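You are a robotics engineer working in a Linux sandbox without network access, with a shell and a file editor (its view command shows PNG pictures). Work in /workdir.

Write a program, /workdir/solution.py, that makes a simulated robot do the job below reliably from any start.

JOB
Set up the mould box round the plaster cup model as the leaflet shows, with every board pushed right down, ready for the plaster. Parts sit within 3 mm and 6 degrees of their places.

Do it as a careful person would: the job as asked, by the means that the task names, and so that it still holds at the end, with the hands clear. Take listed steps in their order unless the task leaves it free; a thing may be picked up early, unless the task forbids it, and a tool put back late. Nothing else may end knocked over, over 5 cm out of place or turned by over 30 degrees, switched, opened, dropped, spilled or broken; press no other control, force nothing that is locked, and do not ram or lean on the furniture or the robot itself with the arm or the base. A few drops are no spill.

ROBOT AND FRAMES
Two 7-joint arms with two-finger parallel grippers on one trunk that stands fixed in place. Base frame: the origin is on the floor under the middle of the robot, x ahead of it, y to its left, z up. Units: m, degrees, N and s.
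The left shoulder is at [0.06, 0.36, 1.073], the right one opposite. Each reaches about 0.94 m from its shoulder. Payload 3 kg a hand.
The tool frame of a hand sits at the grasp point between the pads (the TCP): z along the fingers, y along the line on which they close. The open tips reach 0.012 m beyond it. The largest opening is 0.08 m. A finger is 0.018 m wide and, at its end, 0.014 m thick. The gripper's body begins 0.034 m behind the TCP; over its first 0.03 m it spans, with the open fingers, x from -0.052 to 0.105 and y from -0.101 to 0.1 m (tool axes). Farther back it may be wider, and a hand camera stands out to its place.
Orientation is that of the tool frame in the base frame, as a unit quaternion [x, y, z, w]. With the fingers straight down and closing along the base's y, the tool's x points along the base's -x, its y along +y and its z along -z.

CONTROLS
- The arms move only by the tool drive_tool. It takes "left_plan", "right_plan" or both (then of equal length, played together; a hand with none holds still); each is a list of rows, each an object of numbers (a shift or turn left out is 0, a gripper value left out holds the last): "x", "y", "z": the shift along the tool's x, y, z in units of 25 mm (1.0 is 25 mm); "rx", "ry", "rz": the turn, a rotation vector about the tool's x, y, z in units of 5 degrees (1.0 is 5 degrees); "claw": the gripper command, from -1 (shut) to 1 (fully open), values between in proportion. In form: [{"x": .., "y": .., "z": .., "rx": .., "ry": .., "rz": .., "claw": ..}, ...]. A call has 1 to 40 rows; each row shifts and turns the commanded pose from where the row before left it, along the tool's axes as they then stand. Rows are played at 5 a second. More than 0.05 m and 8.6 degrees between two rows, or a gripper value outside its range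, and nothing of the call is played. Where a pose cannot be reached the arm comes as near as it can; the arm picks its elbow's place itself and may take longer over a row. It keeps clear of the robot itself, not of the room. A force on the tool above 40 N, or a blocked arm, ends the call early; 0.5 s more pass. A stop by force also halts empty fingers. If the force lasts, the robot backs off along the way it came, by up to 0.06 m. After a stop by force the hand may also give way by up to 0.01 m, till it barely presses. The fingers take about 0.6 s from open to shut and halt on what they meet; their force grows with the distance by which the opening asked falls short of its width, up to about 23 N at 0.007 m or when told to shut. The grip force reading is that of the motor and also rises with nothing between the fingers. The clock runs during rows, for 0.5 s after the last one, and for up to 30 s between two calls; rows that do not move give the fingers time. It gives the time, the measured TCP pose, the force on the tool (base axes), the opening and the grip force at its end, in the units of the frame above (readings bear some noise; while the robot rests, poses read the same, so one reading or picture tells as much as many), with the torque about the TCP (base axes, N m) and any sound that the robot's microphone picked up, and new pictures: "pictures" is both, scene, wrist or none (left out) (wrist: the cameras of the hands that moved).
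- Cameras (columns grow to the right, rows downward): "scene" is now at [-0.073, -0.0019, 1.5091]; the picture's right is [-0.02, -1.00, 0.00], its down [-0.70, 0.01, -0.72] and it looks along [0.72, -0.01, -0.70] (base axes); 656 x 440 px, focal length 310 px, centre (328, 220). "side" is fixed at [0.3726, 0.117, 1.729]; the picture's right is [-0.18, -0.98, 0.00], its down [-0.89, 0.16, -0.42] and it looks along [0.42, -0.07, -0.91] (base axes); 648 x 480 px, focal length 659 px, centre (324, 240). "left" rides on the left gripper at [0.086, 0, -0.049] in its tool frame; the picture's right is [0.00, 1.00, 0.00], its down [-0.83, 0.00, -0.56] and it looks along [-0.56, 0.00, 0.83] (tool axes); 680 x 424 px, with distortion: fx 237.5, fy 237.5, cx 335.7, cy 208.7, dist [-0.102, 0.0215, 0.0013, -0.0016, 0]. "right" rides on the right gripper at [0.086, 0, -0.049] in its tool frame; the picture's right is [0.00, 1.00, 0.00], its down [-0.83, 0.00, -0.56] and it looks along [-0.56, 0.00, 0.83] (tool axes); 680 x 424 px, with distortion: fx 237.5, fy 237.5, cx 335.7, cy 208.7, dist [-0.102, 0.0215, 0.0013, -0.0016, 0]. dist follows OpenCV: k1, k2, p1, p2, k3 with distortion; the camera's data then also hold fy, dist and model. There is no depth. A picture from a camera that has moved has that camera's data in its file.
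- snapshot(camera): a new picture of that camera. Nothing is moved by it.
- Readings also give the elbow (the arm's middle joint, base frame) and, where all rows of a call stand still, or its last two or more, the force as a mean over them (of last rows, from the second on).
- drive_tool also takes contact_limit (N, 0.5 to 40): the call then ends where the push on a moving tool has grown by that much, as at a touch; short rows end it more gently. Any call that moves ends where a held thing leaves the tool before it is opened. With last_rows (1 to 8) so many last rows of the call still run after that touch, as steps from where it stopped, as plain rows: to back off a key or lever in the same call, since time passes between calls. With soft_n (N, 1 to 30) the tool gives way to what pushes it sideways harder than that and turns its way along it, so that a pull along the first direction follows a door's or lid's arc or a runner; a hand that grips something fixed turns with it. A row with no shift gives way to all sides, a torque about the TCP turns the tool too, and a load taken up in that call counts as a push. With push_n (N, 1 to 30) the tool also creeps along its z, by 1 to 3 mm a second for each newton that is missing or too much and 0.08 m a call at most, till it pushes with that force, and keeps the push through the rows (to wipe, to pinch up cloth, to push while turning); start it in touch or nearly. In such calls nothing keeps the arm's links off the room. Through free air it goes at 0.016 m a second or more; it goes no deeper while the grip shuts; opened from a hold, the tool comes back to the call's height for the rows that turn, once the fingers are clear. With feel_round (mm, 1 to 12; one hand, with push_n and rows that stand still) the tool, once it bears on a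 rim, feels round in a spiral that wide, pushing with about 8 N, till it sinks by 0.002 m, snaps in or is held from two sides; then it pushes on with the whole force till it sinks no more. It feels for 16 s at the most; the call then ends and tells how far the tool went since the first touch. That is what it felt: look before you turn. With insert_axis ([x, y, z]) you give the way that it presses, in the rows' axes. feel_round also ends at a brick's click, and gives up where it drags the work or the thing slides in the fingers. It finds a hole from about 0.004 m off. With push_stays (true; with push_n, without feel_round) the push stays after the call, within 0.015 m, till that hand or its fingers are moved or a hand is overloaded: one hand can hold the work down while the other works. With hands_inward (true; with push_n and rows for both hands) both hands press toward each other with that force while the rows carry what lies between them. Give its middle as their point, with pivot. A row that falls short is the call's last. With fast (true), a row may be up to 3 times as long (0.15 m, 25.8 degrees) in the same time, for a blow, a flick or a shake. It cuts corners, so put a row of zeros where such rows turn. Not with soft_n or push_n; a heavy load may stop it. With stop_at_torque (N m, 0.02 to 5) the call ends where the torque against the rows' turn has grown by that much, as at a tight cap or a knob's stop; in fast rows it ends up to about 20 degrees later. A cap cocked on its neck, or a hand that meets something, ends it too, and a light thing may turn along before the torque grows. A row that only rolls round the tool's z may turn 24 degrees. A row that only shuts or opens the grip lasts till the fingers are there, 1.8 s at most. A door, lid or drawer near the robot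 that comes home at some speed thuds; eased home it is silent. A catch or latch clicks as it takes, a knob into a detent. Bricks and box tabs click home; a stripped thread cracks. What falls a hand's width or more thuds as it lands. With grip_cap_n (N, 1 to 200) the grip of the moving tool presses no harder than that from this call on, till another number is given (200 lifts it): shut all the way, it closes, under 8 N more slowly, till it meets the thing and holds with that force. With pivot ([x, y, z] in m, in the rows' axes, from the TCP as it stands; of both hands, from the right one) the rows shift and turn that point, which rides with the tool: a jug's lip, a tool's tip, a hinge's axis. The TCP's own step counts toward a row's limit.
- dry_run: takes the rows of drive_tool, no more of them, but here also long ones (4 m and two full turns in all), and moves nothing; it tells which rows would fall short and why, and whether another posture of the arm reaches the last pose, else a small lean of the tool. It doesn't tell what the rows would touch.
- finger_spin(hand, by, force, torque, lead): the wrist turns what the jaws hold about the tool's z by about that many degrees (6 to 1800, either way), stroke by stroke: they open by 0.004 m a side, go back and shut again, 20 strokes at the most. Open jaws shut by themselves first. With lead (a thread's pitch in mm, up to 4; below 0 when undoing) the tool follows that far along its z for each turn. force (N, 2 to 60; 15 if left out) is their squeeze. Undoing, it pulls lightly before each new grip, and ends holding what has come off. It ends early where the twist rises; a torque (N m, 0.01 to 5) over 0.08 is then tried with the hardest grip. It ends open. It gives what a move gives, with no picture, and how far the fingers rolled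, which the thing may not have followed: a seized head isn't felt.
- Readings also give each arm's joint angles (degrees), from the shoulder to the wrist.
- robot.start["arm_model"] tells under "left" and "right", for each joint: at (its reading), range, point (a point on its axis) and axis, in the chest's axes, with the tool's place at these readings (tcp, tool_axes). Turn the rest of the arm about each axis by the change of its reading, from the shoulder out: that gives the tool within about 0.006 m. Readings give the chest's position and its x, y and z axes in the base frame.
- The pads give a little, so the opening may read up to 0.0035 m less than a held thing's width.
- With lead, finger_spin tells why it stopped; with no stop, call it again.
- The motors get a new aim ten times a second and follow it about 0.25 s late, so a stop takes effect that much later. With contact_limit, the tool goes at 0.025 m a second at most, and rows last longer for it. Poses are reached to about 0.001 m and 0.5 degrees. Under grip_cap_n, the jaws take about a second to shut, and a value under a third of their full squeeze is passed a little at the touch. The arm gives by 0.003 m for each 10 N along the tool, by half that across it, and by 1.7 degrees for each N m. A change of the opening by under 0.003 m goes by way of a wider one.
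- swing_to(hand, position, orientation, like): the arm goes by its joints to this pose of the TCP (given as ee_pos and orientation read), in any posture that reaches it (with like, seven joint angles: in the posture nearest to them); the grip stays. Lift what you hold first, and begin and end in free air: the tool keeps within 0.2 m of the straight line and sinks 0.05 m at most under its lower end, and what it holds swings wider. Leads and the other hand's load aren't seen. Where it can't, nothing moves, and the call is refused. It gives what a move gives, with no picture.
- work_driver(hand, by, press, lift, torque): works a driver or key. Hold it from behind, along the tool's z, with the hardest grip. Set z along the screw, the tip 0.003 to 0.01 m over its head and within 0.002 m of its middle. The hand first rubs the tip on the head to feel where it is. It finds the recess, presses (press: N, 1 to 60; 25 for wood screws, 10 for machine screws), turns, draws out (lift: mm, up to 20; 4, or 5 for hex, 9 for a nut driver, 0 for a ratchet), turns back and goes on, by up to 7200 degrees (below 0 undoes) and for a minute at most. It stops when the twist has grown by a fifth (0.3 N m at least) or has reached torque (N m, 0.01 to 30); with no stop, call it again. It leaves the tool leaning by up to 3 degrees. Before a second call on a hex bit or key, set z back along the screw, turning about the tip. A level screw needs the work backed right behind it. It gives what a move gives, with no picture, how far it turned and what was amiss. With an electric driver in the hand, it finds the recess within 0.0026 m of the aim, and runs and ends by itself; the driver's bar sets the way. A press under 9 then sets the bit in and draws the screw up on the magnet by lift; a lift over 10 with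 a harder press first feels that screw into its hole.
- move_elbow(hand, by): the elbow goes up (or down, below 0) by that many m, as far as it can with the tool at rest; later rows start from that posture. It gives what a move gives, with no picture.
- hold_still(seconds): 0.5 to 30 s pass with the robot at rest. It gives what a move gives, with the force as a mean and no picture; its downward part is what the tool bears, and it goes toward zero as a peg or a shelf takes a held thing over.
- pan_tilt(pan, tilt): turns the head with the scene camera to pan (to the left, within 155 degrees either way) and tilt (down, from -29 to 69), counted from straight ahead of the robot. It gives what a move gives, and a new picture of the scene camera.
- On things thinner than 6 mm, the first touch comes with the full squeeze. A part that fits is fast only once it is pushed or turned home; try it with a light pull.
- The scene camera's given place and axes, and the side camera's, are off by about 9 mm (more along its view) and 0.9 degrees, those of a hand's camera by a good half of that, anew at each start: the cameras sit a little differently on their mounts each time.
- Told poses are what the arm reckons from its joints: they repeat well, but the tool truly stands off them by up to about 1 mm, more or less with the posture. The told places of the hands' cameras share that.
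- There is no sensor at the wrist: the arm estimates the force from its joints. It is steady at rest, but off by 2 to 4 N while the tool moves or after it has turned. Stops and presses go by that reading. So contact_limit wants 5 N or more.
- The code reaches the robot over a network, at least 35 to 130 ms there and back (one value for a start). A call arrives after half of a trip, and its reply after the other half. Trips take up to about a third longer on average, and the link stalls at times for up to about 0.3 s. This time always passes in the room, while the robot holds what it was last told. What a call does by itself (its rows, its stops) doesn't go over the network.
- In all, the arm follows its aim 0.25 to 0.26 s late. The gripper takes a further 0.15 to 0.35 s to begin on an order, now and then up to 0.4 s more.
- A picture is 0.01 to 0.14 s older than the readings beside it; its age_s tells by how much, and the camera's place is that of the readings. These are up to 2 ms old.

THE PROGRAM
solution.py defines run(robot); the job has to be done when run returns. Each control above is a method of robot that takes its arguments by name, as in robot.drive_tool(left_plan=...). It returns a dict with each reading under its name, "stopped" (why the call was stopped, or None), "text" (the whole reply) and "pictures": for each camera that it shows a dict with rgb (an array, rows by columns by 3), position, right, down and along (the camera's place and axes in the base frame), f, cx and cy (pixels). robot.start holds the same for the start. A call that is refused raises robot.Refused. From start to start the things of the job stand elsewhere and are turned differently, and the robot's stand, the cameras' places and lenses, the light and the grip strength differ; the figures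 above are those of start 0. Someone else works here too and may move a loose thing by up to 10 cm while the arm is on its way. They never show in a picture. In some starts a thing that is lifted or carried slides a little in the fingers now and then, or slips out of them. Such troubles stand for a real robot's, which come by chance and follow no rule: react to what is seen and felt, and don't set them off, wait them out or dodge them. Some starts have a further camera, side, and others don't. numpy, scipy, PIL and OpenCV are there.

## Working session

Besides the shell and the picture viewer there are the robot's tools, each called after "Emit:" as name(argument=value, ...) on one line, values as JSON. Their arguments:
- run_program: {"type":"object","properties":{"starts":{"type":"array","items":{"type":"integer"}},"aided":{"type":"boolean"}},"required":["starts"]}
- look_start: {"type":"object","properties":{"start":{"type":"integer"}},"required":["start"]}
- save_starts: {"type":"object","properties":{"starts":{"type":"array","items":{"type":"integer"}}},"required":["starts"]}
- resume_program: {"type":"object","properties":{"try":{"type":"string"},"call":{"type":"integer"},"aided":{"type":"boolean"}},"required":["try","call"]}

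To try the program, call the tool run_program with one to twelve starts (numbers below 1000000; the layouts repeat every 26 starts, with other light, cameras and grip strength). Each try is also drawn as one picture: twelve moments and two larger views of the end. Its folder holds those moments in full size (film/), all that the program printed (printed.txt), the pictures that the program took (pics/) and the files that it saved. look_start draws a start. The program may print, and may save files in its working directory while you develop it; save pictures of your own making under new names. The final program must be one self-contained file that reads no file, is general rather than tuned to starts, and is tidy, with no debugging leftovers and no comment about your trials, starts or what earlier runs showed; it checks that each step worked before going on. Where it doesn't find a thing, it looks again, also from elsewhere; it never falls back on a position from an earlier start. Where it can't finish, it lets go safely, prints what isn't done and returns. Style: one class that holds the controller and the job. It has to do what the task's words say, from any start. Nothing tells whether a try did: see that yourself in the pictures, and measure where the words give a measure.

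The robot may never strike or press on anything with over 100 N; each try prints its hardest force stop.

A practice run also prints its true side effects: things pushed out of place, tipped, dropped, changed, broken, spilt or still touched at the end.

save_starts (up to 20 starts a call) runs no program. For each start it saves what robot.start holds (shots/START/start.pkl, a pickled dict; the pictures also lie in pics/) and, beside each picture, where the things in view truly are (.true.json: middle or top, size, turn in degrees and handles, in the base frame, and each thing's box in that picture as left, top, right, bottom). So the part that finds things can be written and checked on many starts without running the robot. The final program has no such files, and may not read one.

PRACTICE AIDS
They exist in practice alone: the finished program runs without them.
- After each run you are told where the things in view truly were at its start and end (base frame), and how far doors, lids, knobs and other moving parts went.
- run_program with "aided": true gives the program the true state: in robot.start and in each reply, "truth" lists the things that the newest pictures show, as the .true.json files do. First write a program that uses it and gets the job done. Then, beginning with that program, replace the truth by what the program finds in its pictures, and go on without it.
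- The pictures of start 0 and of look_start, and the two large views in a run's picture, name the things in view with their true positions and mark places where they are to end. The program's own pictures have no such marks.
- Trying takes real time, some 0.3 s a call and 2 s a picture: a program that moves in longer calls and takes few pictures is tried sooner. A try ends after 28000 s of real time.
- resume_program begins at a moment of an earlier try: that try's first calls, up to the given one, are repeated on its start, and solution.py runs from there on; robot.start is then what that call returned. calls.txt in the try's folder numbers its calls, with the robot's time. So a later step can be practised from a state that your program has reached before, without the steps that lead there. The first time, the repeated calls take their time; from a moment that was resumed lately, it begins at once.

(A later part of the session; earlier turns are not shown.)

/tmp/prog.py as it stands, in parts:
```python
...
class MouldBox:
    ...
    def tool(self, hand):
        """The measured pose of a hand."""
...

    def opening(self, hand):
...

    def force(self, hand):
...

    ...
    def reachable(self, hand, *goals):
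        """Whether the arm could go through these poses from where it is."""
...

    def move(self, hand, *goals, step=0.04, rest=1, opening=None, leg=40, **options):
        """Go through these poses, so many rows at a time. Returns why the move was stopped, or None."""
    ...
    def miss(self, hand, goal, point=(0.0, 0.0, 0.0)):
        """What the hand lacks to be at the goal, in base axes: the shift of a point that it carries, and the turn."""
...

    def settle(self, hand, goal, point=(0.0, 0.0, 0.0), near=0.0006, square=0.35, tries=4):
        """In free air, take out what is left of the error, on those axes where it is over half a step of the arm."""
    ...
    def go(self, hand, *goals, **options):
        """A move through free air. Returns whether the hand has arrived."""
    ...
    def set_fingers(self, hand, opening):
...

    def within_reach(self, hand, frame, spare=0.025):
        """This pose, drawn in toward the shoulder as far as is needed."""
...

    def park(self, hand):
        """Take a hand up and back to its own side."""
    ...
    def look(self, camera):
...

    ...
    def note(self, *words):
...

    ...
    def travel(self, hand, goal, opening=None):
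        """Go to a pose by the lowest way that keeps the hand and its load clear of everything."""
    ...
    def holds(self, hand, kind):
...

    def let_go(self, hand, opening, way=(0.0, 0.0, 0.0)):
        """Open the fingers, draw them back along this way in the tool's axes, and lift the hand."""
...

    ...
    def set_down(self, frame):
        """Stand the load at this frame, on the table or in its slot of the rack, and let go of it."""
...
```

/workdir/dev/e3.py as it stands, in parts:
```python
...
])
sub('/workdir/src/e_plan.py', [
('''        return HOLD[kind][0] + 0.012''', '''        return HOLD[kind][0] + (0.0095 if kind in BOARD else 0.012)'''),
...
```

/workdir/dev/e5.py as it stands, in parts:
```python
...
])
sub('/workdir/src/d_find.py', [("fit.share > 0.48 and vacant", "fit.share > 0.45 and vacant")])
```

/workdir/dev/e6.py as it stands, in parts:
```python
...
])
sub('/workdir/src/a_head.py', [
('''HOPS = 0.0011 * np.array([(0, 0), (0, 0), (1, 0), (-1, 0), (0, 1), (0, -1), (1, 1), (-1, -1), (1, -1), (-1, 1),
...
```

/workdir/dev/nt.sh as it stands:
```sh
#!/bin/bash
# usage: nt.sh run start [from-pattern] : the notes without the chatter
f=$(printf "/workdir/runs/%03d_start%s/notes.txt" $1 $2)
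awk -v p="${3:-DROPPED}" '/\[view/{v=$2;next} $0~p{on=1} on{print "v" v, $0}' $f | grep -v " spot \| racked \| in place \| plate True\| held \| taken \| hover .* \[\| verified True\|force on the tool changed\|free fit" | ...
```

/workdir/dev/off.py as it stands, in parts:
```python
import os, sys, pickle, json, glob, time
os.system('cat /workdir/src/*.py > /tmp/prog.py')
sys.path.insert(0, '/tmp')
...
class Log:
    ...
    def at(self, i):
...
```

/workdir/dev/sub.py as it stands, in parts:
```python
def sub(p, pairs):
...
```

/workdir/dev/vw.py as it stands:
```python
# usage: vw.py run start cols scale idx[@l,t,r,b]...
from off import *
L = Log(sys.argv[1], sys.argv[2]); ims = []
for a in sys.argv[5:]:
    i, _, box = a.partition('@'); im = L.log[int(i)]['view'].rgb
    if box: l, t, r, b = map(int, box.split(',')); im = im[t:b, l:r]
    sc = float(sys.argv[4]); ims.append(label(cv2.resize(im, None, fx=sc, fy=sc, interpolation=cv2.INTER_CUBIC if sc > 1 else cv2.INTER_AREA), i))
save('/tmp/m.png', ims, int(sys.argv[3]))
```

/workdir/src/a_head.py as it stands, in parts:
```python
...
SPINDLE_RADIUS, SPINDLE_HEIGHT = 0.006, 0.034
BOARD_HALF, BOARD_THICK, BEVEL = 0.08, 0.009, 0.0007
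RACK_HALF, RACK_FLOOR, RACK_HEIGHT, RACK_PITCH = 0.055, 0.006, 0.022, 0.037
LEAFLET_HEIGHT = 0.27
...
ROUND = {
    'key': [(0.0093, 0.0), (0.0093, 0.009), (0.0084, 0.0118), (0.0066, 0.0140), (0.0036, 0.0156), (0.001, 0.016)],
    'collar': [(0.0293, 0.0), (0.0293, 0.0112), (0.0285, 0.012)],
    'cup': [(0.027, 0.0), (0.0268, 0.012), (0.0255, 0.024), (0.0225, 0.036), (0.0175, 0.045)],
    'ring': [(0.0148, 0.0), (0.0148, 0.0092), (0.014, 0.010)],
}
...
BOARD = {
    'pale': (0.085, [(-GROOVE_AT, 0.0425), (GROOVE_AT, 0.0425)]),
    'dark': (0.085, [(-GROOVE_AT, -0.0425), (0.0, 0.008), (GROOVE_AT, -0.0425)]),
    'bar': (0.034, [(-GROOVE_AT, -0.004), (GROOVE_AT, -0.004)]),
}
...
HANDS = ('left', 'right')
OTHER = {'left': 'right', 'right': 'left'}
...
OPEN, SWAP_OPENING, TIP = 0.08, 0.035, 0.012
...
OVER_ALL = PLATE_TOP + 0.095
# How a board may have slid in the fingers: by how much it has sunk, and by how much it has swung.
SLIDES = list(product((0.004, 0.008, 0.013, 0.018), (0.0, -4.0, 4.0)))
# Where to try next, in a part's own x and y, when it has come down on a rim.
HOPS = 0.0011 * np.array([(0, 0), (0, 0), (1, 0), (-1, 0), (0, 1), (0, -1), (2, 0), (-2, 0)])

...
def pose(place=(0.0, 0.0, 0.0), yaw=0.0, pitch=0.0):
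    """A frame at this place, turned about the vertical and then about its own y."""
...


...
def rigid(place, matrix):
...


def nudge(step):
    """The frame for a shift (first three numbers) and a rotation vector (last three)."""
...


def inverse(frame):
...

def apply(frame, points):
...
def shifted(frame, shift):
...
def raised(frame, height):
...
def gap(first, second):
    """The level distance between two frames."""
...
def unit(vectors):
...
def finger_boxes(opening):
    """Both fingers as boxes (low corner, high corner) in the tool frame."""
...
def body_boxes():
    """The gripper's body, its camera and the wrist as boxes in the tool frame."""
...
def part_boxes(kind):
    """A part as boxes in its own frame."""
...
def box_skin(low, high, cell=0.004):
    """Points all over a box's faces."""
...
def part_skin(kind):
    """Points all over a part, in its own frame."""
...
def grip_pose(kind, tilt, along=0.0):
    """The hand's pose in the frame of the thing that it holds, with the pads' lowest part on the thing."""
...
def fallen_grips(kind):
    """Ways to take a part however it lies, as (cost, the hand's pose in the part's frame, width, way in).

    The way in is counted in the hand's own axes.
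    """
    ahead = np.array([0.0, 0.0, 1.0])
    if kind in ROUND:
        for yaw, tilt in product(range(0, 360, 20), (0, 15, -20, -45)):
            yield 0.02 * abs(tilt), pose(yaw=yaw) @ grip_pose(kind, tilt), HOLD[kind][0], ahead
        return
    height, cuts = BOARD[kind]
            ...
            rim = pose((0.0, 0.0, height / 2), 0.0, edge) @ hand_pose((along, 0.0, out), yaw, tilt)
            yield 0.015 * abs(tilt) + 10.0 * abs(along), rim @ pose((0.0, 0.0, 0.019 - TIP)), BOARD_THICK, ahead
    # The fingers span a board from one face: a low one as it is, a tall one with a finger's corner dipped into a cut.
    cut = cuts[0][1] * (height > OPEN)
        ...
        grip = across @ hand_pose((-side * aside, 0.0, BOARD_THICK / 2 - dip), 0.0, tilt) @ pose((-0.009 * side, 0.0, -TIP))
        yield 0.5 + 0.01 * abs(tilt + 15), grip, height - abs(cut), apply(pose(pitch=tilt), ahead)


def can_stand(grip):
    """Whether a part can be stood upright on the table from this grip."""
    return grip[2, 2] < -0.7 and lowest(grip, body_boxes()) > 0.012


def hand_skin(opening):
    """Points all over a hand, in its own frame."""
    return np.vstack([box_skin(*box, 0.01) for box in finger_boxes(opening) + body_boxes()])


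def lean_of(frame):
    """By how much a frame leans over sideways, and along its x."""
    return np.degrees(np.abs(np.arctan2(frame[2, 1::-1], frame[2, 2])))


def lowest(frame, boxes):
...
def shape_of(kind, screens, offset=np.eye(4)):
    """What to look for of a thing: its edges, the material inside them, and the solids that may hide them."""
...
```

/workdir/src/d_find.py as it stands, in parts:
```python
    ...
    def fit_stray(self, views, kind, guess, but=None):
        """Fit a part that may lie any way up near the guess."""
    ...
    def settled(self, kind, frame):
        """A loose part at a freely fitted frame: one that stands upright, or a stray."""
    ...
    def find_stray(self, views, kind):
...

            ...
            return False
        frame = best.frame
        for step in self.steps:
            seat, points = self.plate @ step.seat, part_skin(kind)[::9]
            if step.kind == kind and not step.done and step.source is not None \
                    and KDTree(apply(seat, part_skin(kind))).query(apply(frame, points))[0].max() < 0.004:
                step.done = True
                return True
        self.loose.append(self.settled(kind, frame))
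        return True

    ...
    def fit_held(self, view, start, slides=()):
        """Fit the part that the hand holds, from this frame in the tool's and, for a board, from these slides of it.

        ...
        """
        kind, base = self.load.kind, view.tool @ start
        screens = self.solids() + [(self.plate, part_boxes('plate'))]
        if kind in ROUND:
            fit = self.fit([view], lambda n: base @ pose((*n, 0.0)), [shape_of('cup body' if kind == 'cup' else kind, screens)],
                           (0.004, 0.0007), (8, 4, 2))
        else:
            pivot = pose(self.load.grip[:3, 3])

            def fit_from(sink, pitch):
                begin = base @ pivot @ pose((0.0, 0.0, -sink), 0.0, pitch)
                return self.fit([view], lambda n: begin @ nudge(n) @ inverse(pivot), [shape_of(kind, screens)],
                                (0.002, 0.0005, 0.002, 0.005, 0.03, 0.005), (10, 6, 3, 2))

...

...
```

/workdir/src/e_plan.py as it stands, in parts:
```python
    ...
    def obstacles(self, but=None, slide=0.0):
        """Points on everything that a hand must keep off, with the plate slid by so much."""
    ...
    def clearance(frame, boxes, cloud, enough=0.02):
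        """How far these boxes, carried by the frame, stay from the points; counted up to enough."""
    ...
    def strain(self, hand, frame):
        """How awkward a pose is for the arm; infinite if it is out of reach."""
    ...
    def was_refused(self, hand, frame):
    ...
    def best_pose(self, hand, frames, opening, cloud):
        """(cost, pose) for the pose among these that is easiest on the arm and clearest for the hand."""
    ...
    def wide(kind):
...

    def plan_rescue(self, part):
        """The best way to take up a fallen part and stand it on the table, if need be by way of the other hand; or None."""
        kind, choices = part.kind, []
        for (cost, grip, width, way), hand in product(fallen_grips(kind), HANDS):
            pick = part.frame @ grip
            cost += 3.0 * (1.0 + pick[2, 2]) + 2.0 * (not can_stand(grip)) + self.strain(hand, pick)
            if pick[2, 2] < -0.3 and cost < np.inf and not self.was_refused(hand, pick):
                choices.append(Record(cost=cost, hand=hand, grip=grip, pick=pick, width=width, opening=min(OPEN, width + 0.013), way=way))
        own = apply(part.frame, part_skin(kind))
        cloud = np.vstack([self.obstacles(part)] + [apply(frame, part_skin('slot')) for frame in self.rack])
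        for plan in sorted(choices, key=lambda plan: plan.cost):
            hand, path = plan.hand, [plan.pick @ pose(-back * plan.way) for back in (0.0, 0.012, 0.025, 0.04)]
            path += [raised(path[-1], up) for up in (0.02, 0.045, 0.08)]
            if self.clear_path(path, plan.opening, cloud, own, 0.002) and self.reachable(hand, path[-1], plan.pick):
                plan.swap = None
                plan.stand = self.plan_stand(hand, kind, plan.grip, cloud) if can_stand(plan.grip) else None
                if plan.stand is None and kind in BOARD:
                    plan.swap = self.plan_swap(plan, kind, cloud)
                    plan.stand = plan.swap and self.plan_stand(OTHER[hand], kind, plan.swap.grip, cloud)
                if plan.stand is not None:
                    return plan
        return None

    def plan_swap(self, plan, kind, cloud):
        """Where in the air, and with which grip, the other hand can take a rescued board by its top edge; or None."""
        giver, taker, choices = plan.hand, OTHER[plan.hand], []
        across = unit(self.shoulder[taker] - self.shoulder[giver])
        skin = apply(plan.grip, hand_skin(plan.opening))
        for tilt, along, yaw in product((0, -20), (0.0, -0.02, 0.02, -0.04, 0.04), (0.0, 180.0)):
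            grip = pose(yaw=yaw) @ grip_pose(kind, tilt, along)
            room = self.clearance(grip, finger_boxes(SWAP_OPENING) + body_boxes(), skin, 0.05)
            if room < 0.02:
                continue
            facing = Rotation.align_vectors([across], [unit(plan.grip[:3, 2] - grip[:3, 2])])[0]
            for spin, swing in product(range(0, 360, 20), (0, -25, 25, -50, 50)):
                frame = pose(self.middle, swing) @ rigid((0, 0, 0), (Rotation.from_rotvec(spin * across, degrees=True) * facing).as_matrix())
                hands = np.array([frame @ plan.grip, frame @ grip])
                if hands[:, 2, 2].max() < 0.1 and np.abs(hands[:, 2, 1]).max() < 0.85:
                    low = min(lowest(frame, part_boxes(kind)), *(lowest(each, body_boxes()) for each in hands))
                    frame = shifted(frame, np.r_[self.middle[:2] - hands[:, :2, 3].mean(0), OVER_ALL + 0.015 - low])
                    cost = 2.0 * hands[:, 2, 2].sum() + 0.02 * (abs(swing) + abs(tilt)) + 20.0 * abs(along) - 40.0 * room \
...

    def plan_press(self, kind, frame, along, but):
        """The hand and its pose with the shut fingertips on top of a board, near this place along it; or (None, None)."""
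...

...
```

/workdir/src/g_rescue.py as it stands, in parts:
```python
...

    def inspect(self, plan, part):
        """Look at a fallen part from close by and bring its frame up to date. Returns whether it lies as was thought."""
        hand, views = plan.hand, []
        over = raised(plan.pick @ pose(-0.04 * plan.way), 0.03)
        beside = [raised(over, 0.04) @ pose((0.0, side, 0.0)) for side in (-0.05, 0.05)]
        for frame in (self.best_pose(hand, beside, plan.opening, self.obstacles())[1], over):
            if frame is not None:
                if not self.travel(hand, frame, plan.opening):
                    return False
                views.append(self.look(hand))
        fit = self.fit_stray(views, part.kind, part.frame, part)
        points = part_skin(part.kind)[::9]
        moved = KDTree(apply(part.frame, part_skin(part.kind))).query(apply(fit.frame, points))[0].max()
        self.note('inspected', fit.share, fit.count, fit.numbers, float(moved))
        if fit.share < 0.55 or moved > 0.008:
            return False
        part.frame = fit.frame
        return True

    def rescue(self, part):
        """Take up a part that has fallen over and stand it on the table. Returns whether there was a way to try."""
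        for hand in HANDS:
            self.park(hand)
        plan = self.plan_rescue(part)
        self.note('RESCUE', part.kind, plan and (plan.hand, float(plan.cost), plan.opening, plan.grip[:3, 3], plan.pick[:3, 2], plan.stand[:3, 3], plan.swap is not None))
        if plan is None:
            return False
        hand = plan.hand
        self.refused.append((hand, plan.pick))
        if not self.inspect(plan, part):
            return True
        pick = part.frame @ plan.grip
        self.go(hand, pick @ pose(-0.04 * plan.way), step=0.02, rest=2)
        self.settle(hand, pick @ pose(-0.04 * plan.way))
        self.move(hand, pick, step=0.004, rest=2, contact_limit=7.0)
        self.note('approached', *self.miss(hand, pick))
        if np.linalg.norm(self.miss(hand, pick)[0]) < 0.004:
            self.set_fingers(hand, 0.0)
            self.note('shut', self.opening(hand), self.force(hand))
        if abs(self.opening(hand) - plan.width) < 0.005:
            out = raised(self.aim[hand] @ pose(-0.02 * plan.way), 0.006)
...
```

Emit:
resume_program(try="013_start145", call=338, aided=true)

```text
start 145: the program ran to its end; ended at 796 s after 158 calls; force stops 0; side effects: none; picture: runs/017_start145/film.png
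truly, at the start (base frame, m): casting plate middle [0.797, 0.089, 0.769], turned -85.0 degrees; mould key middle [0.84, 0.282, 0.748], turned -75.0 degrees; mould key middle [0.769, 0.275, 0.748], turned -90.0 degrees; mould key middle [0.799, 0.213, 0.748], turned -107.0 degrees; mould key middle [0.894, 0.278, 0.748], turned -72.0 degrees; pouring collar middle [0.625, 0.241, 0.746], turned -57.0 degrees; plaster cup model middle [0.619, 0.108, 0.766], turned -94.0 degrees; foot ring middle [0.638, 0.015, 0.745], turned -82.0 degrees; pale cottle board middle [0.752, -0.107, 0.788], turned -33.0 degrees; dark cottle board middle [0.732, -0.138, 0.788], turned -33.0 degrees; pale cottle board middle [0.712, -0.169, 0.788], turned -33.0 degrees; dark cottle board middle [0.693, -0.2, 0.788], turned -33.0 degrees; bridge bar middle [0.772, -0.076, 0.763], turned -33.0 degrees; board rack middle [0.732, -0.138, 0.751], turned -123.0 degrees; colour pot middle [0.715, 0.392, 0.75], turned -84.0 degrees; colour pot middle [0.805, 0.39, 0.75], turned -84.0 degrees
truly, at the end (base frame, m): casting plate middle [0.658, 0.067, 0.769], turned -80.0 degrees; mould key middle [0.689, 0.109, 0.772], turned -111.0 degrees; mould key middle [0.701, 0.037, 0.772], turned -110.0 degrees; mould key middle [0.616, 0.097, 0.772], turned -113.0 degrees; mould key middle [0.628, 0.024, 0.772], turned 29.0 degrees; pouring collar middle [0.659, 0.067, 0.77], turned -62.0 degrees; plaster cup model middle [0.658, 0.067, 0.802], turned -144.0 degrees; foot ring middle [0.659, 0.067, 0.826], turned -132.0 degrees; pale cottle board middle [0.717, 0.077, 0.801], turned -81.0 degrees; dark cottle board middle [0.657, 0.25, 0.782], turned -150.0 degrees; pale cottle board middle [0.6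, 0.057, 0.801], turned -80.0 degrees; dark cottle board middle [0.648, 0.126, 0.802], turned 10.0 degrees; bridge bar middle [0.774, -0.073, 0.763], turned -33.0 degrees; brown mailer right front ear middle [0.616, 0.547, 0.741], turned to -0.0 degrees (shut 90.0, open 0.0); colour pot middle [0.715, 0.392, 0.75], turned -84.0 degrees; brown mailer right inner wall middle [0.697, 0.484, 0.741], turned to 0.0 degrees (shut 90.0, open 0.0)
truly, parts that move: brown mailer right front ear turns from 90 (shut) to 0 (open) degrees: -0 at the start, -0 to -0 on the way, -0 at the end; brown mailer right inner wall turns from 90 (shut) to 0 (open) degrees: 0 at the start, 0 to 0 on the way, 0 at the end; brown mailer right lid wing turns from 90 (shut) to 0 (open) degrees: 0 at the start, 0 to 0 on the way, 0 at the end
Not finished: enough. Not in place: dark board, bridge bar
```

```bash
cd /workdir/dev; ./nt.sh 17 145 survey 330
```

```text
v4 11 527.8 survey {} [0.658 0.066] [('dark', ([ 0.715, -0.077, 0.766]), ([-0.010, 0.999, 0.001]))]
v4 13 546.3 elbow left -0.107 -0.031 [-13.4, -33.8, 9.1, 150.8, 5.5, 63.0, -8.4]
v4 17 546.3 RESCUE dark ('right', 3.096, 0.055, ([0.059, 0.015, 0.063]), ([-0.214, 0.375, -0.901]), ([0.656, 0.248, 0.74 ]), True)
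v6 22 556.5 inspected 0.912 394 [-0.000 0.001 0.000 0.007 0.01 -0.003] 0.002
v6 25 562.2 approached [ 0. -0.000 0.000] [0.096 0.032 0.348 ]
v6 26 563.9 shut 0.041 [-0.4 0.7 0. ]
v6 27 567.3 lifted 0.041 [-0.1 0.1 -1.4]
v6 32 581.1 elbow right -0.144 -0.016 [14.4, 46.9, 19.6, 81.5, 46.5, 28.2, -199.7]
v8 37 589.0 offered True 0.278 87 [-0.002 0.001 0. -0.023 0.005 0.016]
v8 39 593.3 at the board [-0.000 -0.001 -0. ] [-0.398 0.053 0.034]
v8 47 609.9 elbow right 0.139 0.032 [48.6, 38.9, -23.4, 97.4, -27.4, 15.0, -63.1]
v13 65 636.8 stray fits dark [(0.83, 913)]
v13 65 636.8 survey {} [0.658 0.066] [('dark', ([ 0.722, -0.090, 0.765]), ([-0.004 , -1. , 0.004]))]
v13 67 653.2 elbow right -0.131 -0.010 [-0.3, -33.6, -2.8, 151.2, -2.0, 62.3, -1.9]
v13 75 653.9 RESCUE dark ('right', 3.221, 0.055, ([-0.059, -0.015, 0.063]), ([-0.211 , 0.361, -0.908 ]), ([0.656, 0.248, 0.74 ]), True)
v15 81 665.1 inspected 0.903 375 [ 0.000 -0.001 0.000 -0.013 0.001 -0.004] 0.002
v15 84 670.6 approached [ 0.000 -0.000 -0.000] [ 0.090 -0.130 -0.221]
v15 85 672.2 shut 0.041 [ 0.5 -1.6 0.1]
v15 86 675.6 lifted 0.041 [-0.7 0.9 -0.7]
v17 94 690.9 offered True 0.799 267 [-0.000 0.000 -0.000 0.005 0.005 0.000]
v17 96 695.2 at the board [ 0.000 -0.001 0.001] [-0.165 -0.320 -0.029 ]
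v18 109 716.9 set down [-0.000 -0.000 0.000]
v23 124 736.8 survey {} [0.658 0.066] []
v23 124 736.8 STEP dark ('left', 0.213, ([-0.009, 0. , 0.074]), 7.016e-15)
v25 133 760.5 grasp dark False [0.000 0.000 0. ] 0.008
v28 142 773.3 PUSH 0 False 0.000 0.047 before [ 0.000 -0.000 -0.000] [-0.097 -0.049 -0.315] after [-0.000 0.000] [ 0.3 0.4 -1. ]
v29 145 776.3 PUSH 0 False 0.001 0.036 before [ 0.000 0.000 -0.000] [-0.097 -0.049 -0.188] after [0.000 0.000] [ 0.4 0.6 -1.4]
v29 146 779.4 down True 0.001 [-1.8 0.8 0.9]
v30 152 788.6 pressed dark 0.000 0.000 [-10. 2.3 27.3]
```

View /workdir/runs/017_start145/film.png

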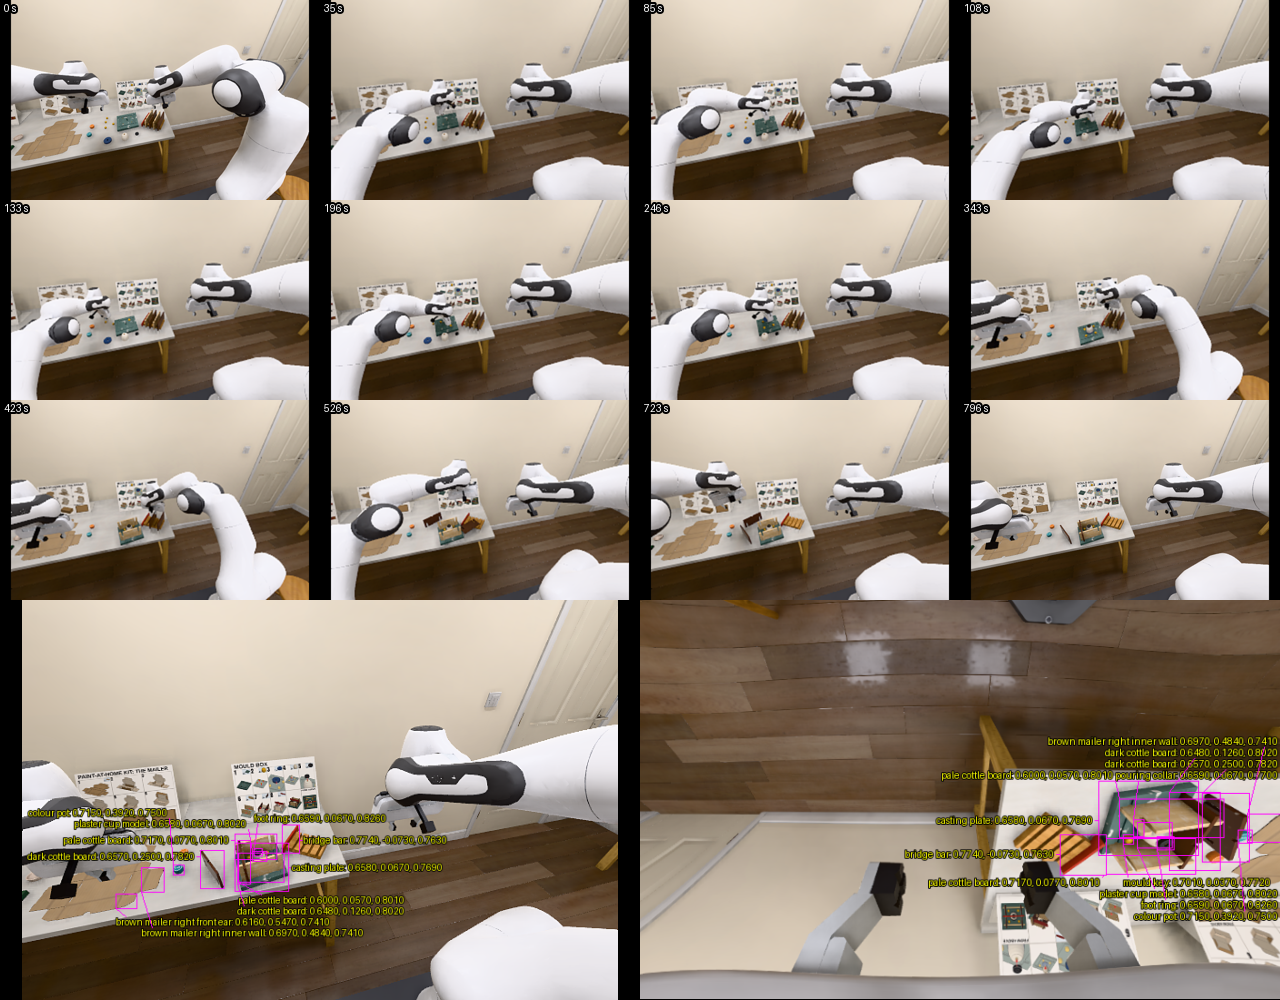

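```bash
cd /workdir/dev; grep "taken over\|over the spot\|  !" ../runs/017_start145/notes.txt | cut -c1-250; python vw.py 17 145 2 1.3 7 8 16 17; python - <<'EOF'
from off import *
L=Log(17,145)
for i in (6,7,8,9,15,16,17,18):
    e=L.log[i]; print(i,e['view'].camera,e['view'].tool[:3,3],e['view'].tool[:3,2],e['joints'],[(t['centre'],t['foot_top_z']) for t in e['truth'] if 'dark' in t['name']])
EOF
```

```text
  40  594.4 taken over False 0.0000 [ 2.4 -1.2 -0.7]
  51  620.6   ! drive_tool stopped in row 7 (right hand): the force on the tool changed by as much as was a [ 0.6899 -0.1637  0.8121] [33.8, 47.9, -27.1, 90.9, 50.5, 64.4, 42.5]
  97  696.4 taken over True 0.0089 [0.1 1.6 0.7]
 104  707.4 over the spot 0.0089 0.8030 [-0.0016 -0.0001 -0.0006] [0.1506 0.1667]
 109  716.9   ! drive_tool stopped in row 13 (left hand): the force on the tool changed by as much as was a [0.6928 0.2704 0.8144] [5.7, 36.5, 2.5, 106.4, -2.8, 37.4, -140.1]
 146  779.4   ! drive_tool stopped in row 11 (left hand): the force on the tool changed by as much as was a [0.6385 0.1235 0.8346] [28.6, 32.3, -6.5, 110.6, 5.1, 37.2, 28.9]
6 right [ 0.6893 -0.1613  0.852 ] [-0.2168  0.3739 -0.9018] [23.7, 40.9, -14.2, 92.6, 38.6, 62.4, 50.2] [([0.678, -0.098, 0.768], [0.762, 0.773]), ([0.816, 0.208, 0.782], [0.74, 0.825])]
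7 left [0.8295 0.1556 0.9693] [ 0.1973 -0.7039 -0.6823] [-15.6, 49.3, 34.5, 78.0, 26.8, 43.0, -175.0] [([0.775, 0.101, 0.875], [0.798, 0.952]), ([0.816, 0.208, 0.782], [0.74, 0.825])]
8 right [0.7519 0.0654 0.9367] [ 0.2032  0.7054 -0.679 ] [14.3, 46.9, 19.8, 81.6, 46.3, 28.2, -199.5] [([0.775, 0.101, 0.875], [0.798, 0.952]), ([0.816, 0.208, 0.782], [0.74, 0.825])]
9 right [ 0.6964 -0.0808  1.0396] [-0.1376 -0.0001 -0.9905] [42.2, 36.2, -27.8, 73.5, 18.7, 81.8, 14.1] [([0.685, -0.111, 0.766], [0.762, 0.771]), ([0.816, 0.208, 0.782], [0.74, 0.825])]
15 right [ 0.6965 -0.1729  0.8519] [-0.2105  0.3614 -0.9083] [11.7, 40.4, -0.8, 92.2, 27.9, 59.2, -125.6] [([0.685, -0.111, 0.766], [0.762, 0.771]), ([0.816, 0.208, 0.782], [0.74, 0.825])]
16 left [0.832  0.1562 0.973 ] [ 0.1291 -0.7083 -0.694 ] [-10.7, 49.9, 27.5, 71.9, 30.3, 51.7, -171.1] [([0.806, 0.078, 0.916], [0.872, 0.959]), ([0.816, 0.208, 0.782], [0.74, 0.825])]
17 right [0.7521 0.0652 0.9498] [ 0.1285  0.7041 -0.6984] [28.7, 45.7, -2.1, 76.8, 59.7, 42.7, -17.7] [([0.806, 0.078, 0.916], [0.872, 0.959]), ([0.816, 0.208, 0.782], [0.74, 0.825])]
18 left [0.6911 0.2705 0.8632] [-0.003   0.0033 -1.    ] [6.0, 30.9, 2.3, 107.4, -2.1, 42.0, -140.6] [([0.655, 0.25, 0.831], [0.789, 0.874]), ([0.816, 0.208, 0.782], [0.74, 0.825])]
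```

View /tmp/m.png

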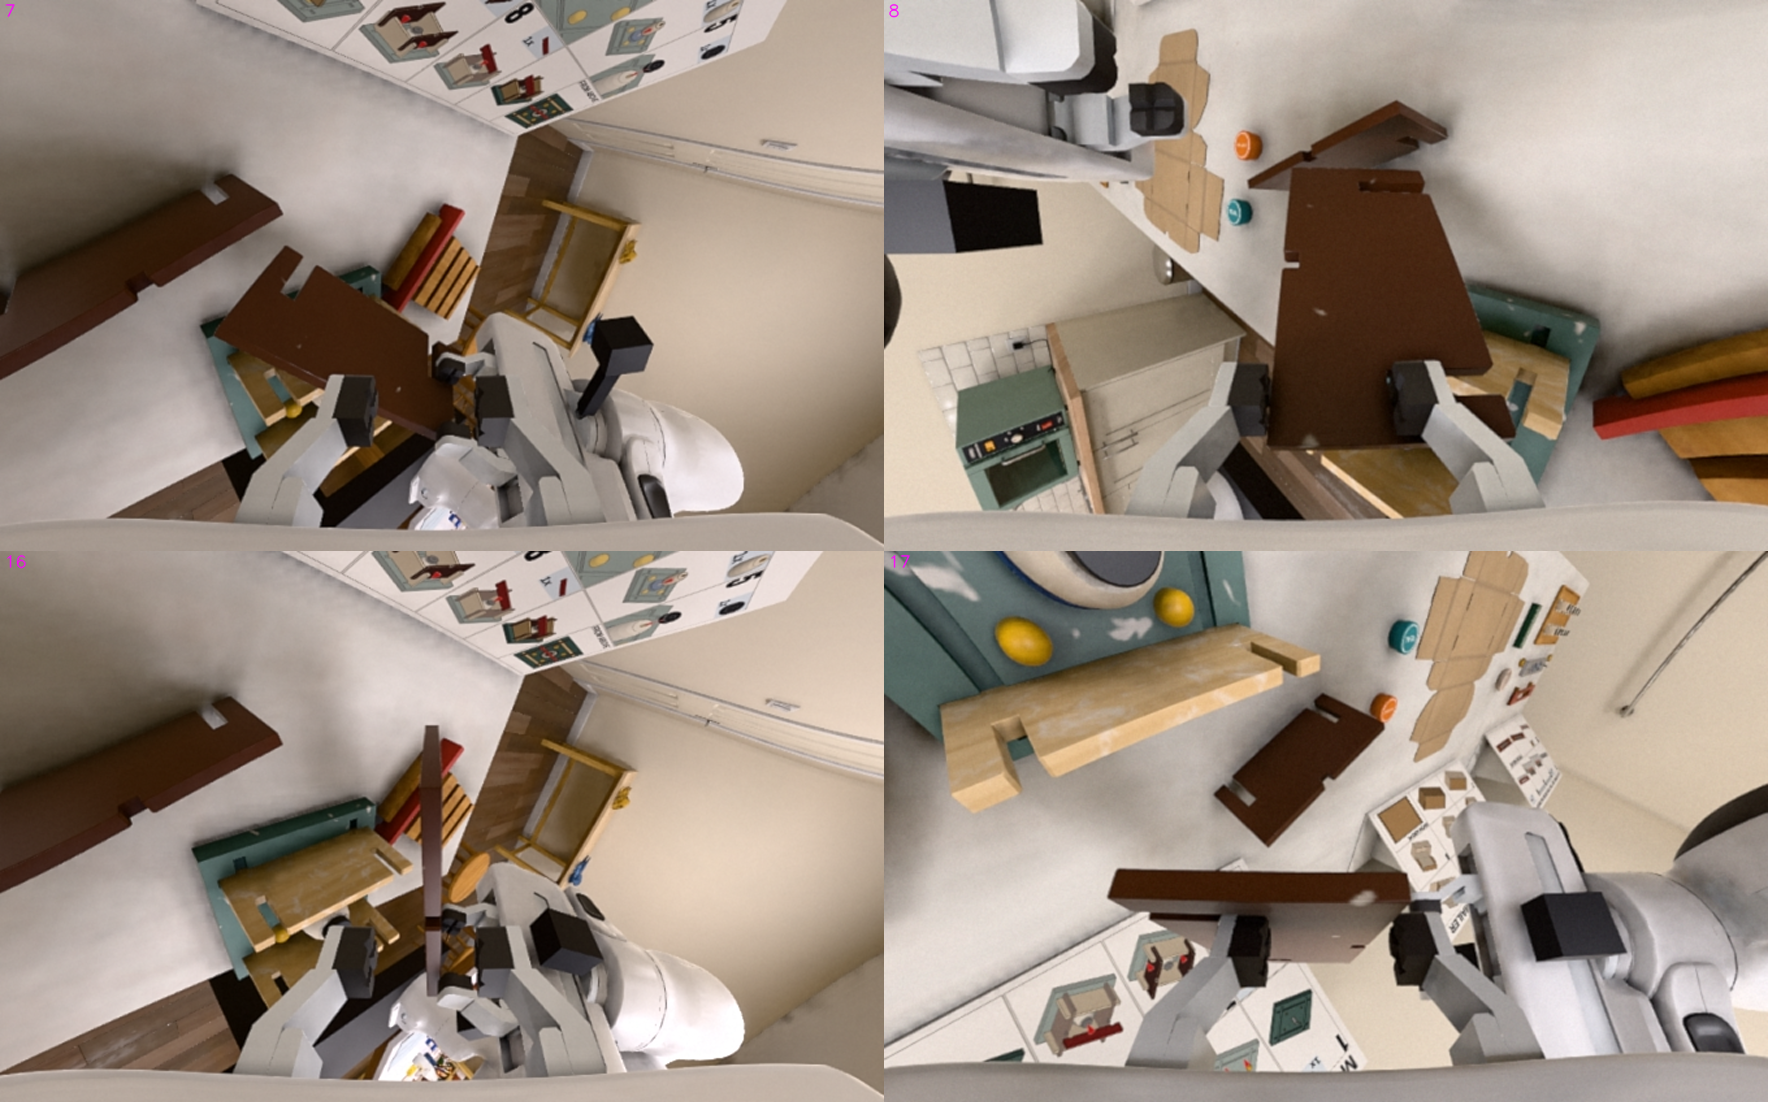

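```bash
cd /workdir/dev; sed -i 's/\\| held \\| taken \\|/\\| held \\| taken \\[\\|/' nt.sh; cat > /tmp/e4.py <<'EOF'
import sys; sys.path.insert(0,'/workdir/dev')
from sub import sub
S='/workdir/src/'
def cut(f,a,b,new):
    s=open(S+f).read(); i=s.index(a); j=s.index(b,i) if b else len(s); open(S+f,'w').write(s[:i]+new+s[j:])
sub(S+'a_head.py',[
('''    """Ways to take a part however it lies, as (cost, the hand's pose in the part's frame, width, way in).

    The way in is counted in the hand's own axes.
    """
    ahead = np.array([0.0, 0.0, 1.0])
''','''    """Ways to take a part however it lies, as (cost, the hand's pose in the part's frame, the width that it holds)."""
'''),
("HOLD[kind][0], ahead\n","HOLD[kind][0]\n"),("BOARD_THICK, ahead\n","BOARD_THICK\n"),
("height - abs(cut), apply(pose(pitch=tilt), ahead)\n",'''height - abs(cut)


def way_in(kind, grip):
    """The way along which a hand comes to a part, in its own axes: straight ahead, or square to a face that it spans."""
    normal = grip[1, :3]
    return normal * np.sign(normal[2]) if kind in BOARD and abs(normal[1]) < 0.5 else np.array([0.0, 0.0, 1.0])


def pinch_point(kind, grip):
    """The middle of the patch by which the pads hold a board, in the tool frame."""
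    pad, half = box_skin((-0.009, 0.0, -0.006), (0.009, 0.0, TIP), 0.002), BOARD[kind][0] / 2
    beyond = (np.abs(apply(grip, pad) - (0.0, 0.0, half)) - (BOARD_HALF, BOARD_THICK / 2, half)).max(1)
    return pad[beyond <= max(beyond.min(), 0.0)].mean(0)
'''),
("(0.0, -4.0, 4.0)))\n","(0.0, -4.0, 4.0)))\nSWINGS = [(0.0, swing) for swing in range(-120, 121, 6)]\n"),
])
sub(S+'d_find.py',[
('''            pivot = pose(self.load.grip[:3, 3])

            def fit_from(sink, pitch):
                begin = base @ pivot @ pose((0.0, 0.0, -sink), 0.0, pitch)
                return self.fit([view], lambda n: begin @ nudge(n) @ inverse(pivot), [shape_of(kind, screens)],
''','''            pivot = pose(pinch_point(kind, inverse(start)))

            def fit_from(sink, swing):
                begin = raised(view.tool @ pivot @ pose(pitch=swing), -sink)
                return self.fit([view], lambda n: begin @ nudge(n) @ inverse(pivot) @ start, [shape_of(kind, screens)],
'''),
("        kind, base = self.load.kind, view.tool @ start\n","        kind = self.load.kind\n"),
("lambda n: base @ pose((*n, 0.0)), [shape_of('cup body' if kind == 'cup' else kind, screens)],\n                           (0.004","lambda n: view.tool @ start @ pose((*n, 0.0)),\n                           [shape_of('cup body' if kind == 'cup' else kind, screens)], (0.004"),
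])
cut('e_plan.py','    def plan_rescue(self, part):','    def plan_press(','''    def plan_rescue(self, part):
        """The best way to take up a fallen part so that it can be stood on the table, or None."""
        kind, choices = part.kind, []
        for (cost, grip, width), hand in product(fallen_grips(kind), HANDS):
            pick = part.frame @ grip
            cost += 3.0 * (1.0 + pick[2, 2]) + 2.0 * (not can_stand(grip)) + self.strain(hand, pick)
            if pick[2, 2] < -0.3 and cost < np.inf and not self.was_refused(hand, pick):
                choices.append(Record(cost=cost, kind=kind, hand=hand, grip=grip, width=width, opening=min(OPEN, width + 0.013)))
        own = apply(part.frame, part_skin(kind))
        cloud = np.vstack([self.obstacles(part)] + [apply(frame, part_skin('slot')) for frame in self.rack])
        for plan in sorted(choices, key=lambda plan: plan.cost):
            path = [part.frame @ plan.grip @ pose(-back * way_in(kind, plan.grip)) for back in (0.0, 0.012, 0.025, 0.04)]
            path += [raised(path[-1], up) for up in (0.02, 0.045, 0.08)]
            if self.clear_path(path, plan.opening, cloud, own, 0.002) and self.reachable(plan.hand, path[-1], path[0]) \\
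                    and self.plan_onward(plan, cloud):
                return plan
        return None

    def plan_onward(self, load, cloud):
        """Where to take a rescued part: over a spot on the table, or to the other hand, with its grip; or None."""
        stand = self.plan_stand(load.hand, load.kind, load.grip, cloud) if can_stand(load.grip) else None
        if stand is not None:
            return Record(frame=raised(stand, 0.05), stand=stand)
        swap = self.plan_swap(load, cloud) if load.kind in BOARD else None
        return swap if swap and self.plan_stand(OTHER[load.hand], load.kind, swap.grip, cloud) is not None else None

    def plan_swap(self, load, cloud):
        """Where in the air, and with which grip, the other hand can take a rescued board by its top edge; or None."""
        giver, taker, choices = load.hand, OTHER[load.hand], []
        across = unit(self.shoulder[taker] - self.shoulder[giver])
        skin = apply(load.grip, hand_skin(load.opening))
        for tilt, along, yaw in product((0, -20), (0.0, -0.02, 0.02, -0.04, 0.04), (0.0, 180.0)):
            grip = pose(yaw=yaw) @ grip_pose(load.kind, tilt, along)
            room = self.clearance(grip, finger_boxes(SWAP_OPENING) + body_boxes(), skin, 0.05)
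            if room < 0.02:
                continue
            facing = Rotation.align_vectors([across], [unit(load.grip[:3, 2] - grip[:3, 2])])[0].as_matrix()
            for spin, swing in product(np.radians(range(0, 360, 20)), (0, -25, 25, -50, 50)):
                frame = pose(yaw=swing) @ nudge(np.r_[0.0, 0.0, 0.0, spin * across]) @ rigid((0.0, 0.0, 0.0), facing)
                hands = np.array([frame @ load.grip, frame @ grip])
                if hands[:, 2, 2].max() < 0.1 and np.abs(hands[:, 2, 1]).max() < 0.85:
                    low = min(lowest(frame, part_boxes(load.kind)), *(lowest(each, body_boxes()) for each in hands))
                    frame = shifted(frame, np.r_[self.middle[:2] - hands[:, :2, 3].mean(0), OVER_ALL + 0.015 - low])
                    cost = 2.0 * hands[:, 2, 2].sum() + 0.02 * (abs(swing) + abs(tilt)) + 20.0 * abs(along) - 40.0 * room \\
                        + 3.0 * (self.strain(giver, frame @ load.grip) + self.strain(taker, frame @ grip))
                    choices.append(Record(cost=cost, frame=frame, grip=grip, stand=None))
        for swap in sorted(choices, key=lambda swap: swap.cost)[:12]:
            give, take = swap.frame @ load.grip, swap.frame @ swap.grip
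            if swap.cost < np.inf and all(self.clearance(each, body_boxes(), cloud) > 0.014 for each in (give, take)) \\
                    and self.reachable(giver, give) and self.reachable(taker, take @ pose((0.0, 0.0, -0.12)), take):
                return swap
        return None

''')
cut('g_rescue.py','    def inspect(self, plan, part):',None,'''    def inspect(self, plan, part):
        """Look at a fallen part from close by and bring its frame up to date. Returns whether it lies as was thought."""
        hand, views = plan.hand, []
        over = raised(part.frame @ plan.grip @ pose(-0.04 * way_in(part.kind, plan.grip)), 0.03)
        beside = [raised(over, 0.04) @ pose((0.0, side, 0.0)) for side in (-0.05, 0.05)]
        for frame in (self.best_pose(hand, beside, plan.opening, self.obstacles())[1], over):
            if frame is not None:
                if not self.travel(hand, frame, plan.opening):
                    return False
                views.append(self.look(hand))
        fit = self.fit_stray(views, part.kind, part.frame, part)
        self.note('inspected', fit.share, fit.count, fit.numbers, apart(part.kind, part.frame, fit.frame))
        if fit.share < 0.55 or apart(part.kind, part.frame, fit.frame) > 0.008:
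            return False
        part.frame = fit.frame
        return True

    def rescue(self, part):
        """Take up a part that has fallen over and stand it on the table. Returns whether there was a way to try."""
        for hand in HANDS:
            self.park(hand)
        plan = self.plan_rescue(part)
        self.note('RESCUE', part.kind, plan and (plan.hand, float(plan.cost), plan.opening, plan.grip[:3, 3], (part.frame @ plan.grip)[:3, 2]))
        if plan is None:
            return False
        hand, way = plan.hand, way_in(part.kind, plan.grip)
        self.refused.append((hand, part.frame @ plan.grip))
        if not self.inspect(plan, part):
            return True
        pick = part.frame @ plan.grip
        self.go(hand, pick @ pose(-0.04 * way), step=0.02, rest=2)
        self.settle(hand, pick @ pose(-0.04 * way))
        self.move(hand, pick, step=0.004, rest=2, contact_limit=7.0)
        self.note('approached', *self.miss(hand, pick))
        if np.linalg.norm(self.miss(hand, pick)[0]) < 0.004:
            self.set_fingers(hand, 0.0)
            self.note('shut', self.opening(hand), self.force(hand))
        if self.carries(plan):
            out = raised(self.aim[hand] @ pose(-0.02 * way), 0.006)
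            self.move(hand, out, self.within_reach(hand, raised(out, 0.04), 0.004), step=0.008, contact_limit=12.0)
            self.note('lifted', self.opening(hand), self.force(hand))
        self.loose = [other for other in self.loose if other is not part]
        self.load = plan
        if not self.stand_up():
            hand = self.load.hand
            if self.carries(self.load):
                self.travel(hand, self.within_reach(hand, raised(pick, 0.12), 0.004))
                self.move(hand, self.within_reach(hand, pick, 0.004), step=0.005, contact_limit=7.0)
            self.let_go(hand, plan.opening, way)
        return True

    def carries(self, load):
        return abs(self.opening(load.hand) - load.width) < 0.005

    def stand_up(self):
        """Stand the rescued load on the table, if need be by way of the other hand. Returns whether that is done."""
        for _ in range(6):
            load = self.load
            onward = self.carries(load) and self.plan_onward(load, self.obstacles())
            self.note('onward', onward and (onward.stand is None, onward.frame[:3, 3]))
            if not onward or not self.travel(load.hand, self.within_reach(load.hand, onward.frame @ load.grip, 0.003)):
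                return False
            if self.carries(load) and self.hangs_true():
                if onward.stand is not None:
                    self.set_down(onward.stand)
                    return True
                self.hand_over(onward.grip)
        return False

    def hangs_true(self):
        """See how a rescued board hangs in the fingers, and note it. Returns whether that is about as was thought."""
        load = self.load
        if load.kind in ROUND:
            return True
        view, before = self.look(load.hand), inverse(load.grip)
        for slides in ((), SLIDES, SWINGS):
            held, share = self.fit_held(view, before, slides)
            self.note('hangs', self.opening(load.hand), len(slides), float(share), apart(load.kind, before, held))
            if share > 0.68:
                load.grip = inverse(held)
                return apart(load.kind, before, held) < 0.008
        return True

    def hand_over(self, grip):
        """Let the other hand take the load with this grip, and draw back the hand that is then empty."""
        load = self.load
        giver, taker = load.hand, OTHER[load.hand]
        start = self.tool(giver) @ inverse(load.grip)
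        if self.go(taker, *(start @ grip @ pose((0.0, 0.0, -back)) for back in (0.12, 0.06)), opening=SWAP_OPENING, rest=2):
            fit = self.fit_stray([self.look(hand) for hand in HANDS], load.kind, start)
            self.note('offered', fit.share, fit.count, fit.numbers)
            take = (fit.frame if fit.share > 0.6 else start) @ grip
            self.go(taker, take @ pose((0.0, 0.0, -0.04)), step=0.02)
            self.move(taker, take, step=0.005, rest=2, contact_limit=7.0)
            self.note('at the board', *self.miss(taker, take))
            if np.linalg.norm(self.miss(taker, take)[0]) < 0.006:
                self.set_fingers(taker, 0.0)
        second = Record(kind=load.kind, hand=taker, grip=grip, width=BOARD_THICK, opening=self.wide(load.kind))
        self.load, empty = (second, load) if self.holds(taker, load.kind) else (load, second)
        self.note('handed over', self.load is second, self.opening(taker), self.force(taker))
        self.active = self.load.hand
        self.set_fingers(empty.hand, max(empty.opening, SWAP_OPENING))
        back = self.aim[empty.hand] @ pose(-0.03 * way_in(empty.kind, empty.grip))
        self.go(empty.hand, back, step=0.01)
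        self.go(empty.hand, back @ pose((0.0, 0.0, -0.1)), self.home[empty.hand])
''')
sub(S+'a_head.py',[("def lean_of(frame):",'''def apart(kind, first, second):
    """How far a part at the second frame stands out from the same part at the first."""
    return KDTree(apply(first, part_skin(kind))).query(apply(second, part_skin(kind)))[0].max()


def lean_of(frame):''')])
sub(S+'d_find.py',[('''        frame = best.frame
        for step in self.steps:
            seat, points = self.plate @ step.seat, part_skin(kind)[::9]
            if step.kind == kind and not step.done and step.source is not None \\
                    and KDTree(apply(seat, part_skin(kind))).query(apply(frame, points))[0].max() < 0.004:
                step.done = True
                return True
        self.loose.append(self.settled(kind, frame))
''','''        for step in self.steps:
            if step.kind == kind and not step.done and step.source is not None and apart(kind, self.plate @ step.seat, best.frame) < 0.004:
                step.done = True
                return True
        self.loose.append(self.settled(kind, best.frame))
''')])
EOF
python /tmp/e4.py; cat > t55.py <<'EOF'
from off import *
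def test(run,s,i,grip=None,kind='dark',pre=0):
    L=Log(run,s); m,v=L.at(i)
    if grip is not None: m.load=Record(kind=kind,hand=v.camera,grip=grip); m.loose=[p for p in m.loose if gap(p.frame,v.tool)>.1]
    before=inverse(m.load.grip); piv=pose(pinch_point(m.load.kind,m.load.grip)); before=piv@pose(pitch=pre)@inverse(piv)@before
    T=min((t for t in L.log[i]['truth'] if m.load.kind in t['name']),key=lambda t:np.linalg.norm(t['centre']-v.tool[:3,3]))
    out=[]
    for sl in ((),SLIDES,SWINGS):
        t=time.time(); held,share=m.fit_held(v,before,sl)
        out.append('%d: %.2f err %.1f (%.0fs)'%(len(sl),share,1000*np.linalg.norm(apply(v.tool@held,(0,0,.0425))-T['centre']),time.time()-t))
        if share>.68: break
    print(run,s,i,pre,out,flush=True)
for i in (8,17,18):
    for pre in (0,-20,33): test(17,145,i,pre=pre)
G=lambda kind:[g for g in fallen_grips(kind) if g[2]>.02]
for i,kind,k in ((6,'pale',7),(14,'pale',8),(22,'dark',14)):
    for pre in (0,-20,33): test(16,142,i,G(kind)[k][1],kind,pre)
EOF
python t55.py
```

```text
17 145 8 0 ['0: 0.22 err 54.8 (0s)', '12: 0.22 err 54.8 (1s)', '41: 0.92 err 0.6 (4s)']
17 145 8 -20 ['0: 0.21 err 33.7 (0s)', '12: 0.26 err 25.2 (1s)', '41: 0.91 err 0.6 (4s)']
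17 145 8 33 ['0: 0.23 err 82.9 (0s)', '12: 0.29 err 79.2 (1s)', '41: 0.50 err 7.6 (4s)']
17 145 17 0 ['0: 0.90 err 0.9 (0s)']
17 145 17 -20 ['0: 0.27 err 20.8 (0s)', '12: 0.28 err 21.6 (1s)', '41: 0.90 err 0.9 (4s)']
17 145 17 33 ['0: 0.19 err 34.9 (0s)', '12: 0.82 err 31.7 (1s)']
17 145 18 0 ['0: 0.80 err 0.3 (0s)']
17 145 18 -20 ['0: 0.61 err 10.4 (0s)', '12: 0.66 err 7.5 (1s)', '41: 0.82 err 4.9 (3s)']
17 145 18 33 ['0: 0.63 err 26.8 (0s)', '12: 0.73 err 28.9 (1s)']
16 142 6 0 ['0: 0.80 err 2.3 (0s)']
16 142 6 -20 ['0: 0.52 err 24.2 (0s)', '12: 0.58 err 18.3 (1s)', '41: 0.65 err 44.8 (4s)']
16 142 6 33 ['0: 0.28 err 34.5 (0s)', '12: 0.32 err 32.5 (1s)', '41: 0.67 err 47.6 (4s)']
16 142 14 0 ['0: 0.89 err 0.7 (0s)']
16 142 14 -20 ['0: 0.27 err 20.9 (0s)', '12: 0.37 err 22.2 (1s)', '41: 0.86 err 0.7 (4s)']
16 142 14 33 ['0: 0.30 err 32.3 (0s)', '12: 0.55 err 54.2 (1s)', '41: 0.89 err 0.7 (4s)']
16 142 22 0 ['0: 0.94 err 1.2 (0s)']
16 142 22 -20 ['0: 0.30 err 18.8 (0s)', '12: 0.33 err 26.4 (1s)', '41: 0.94 err 1.2 (4s)']
16 142 22 33 ['0: 0.31 err 35.0 (0s)', '12: 0.30 err 23.4 (1s)', '41: 0.94 err 1.2 (4s)']
```

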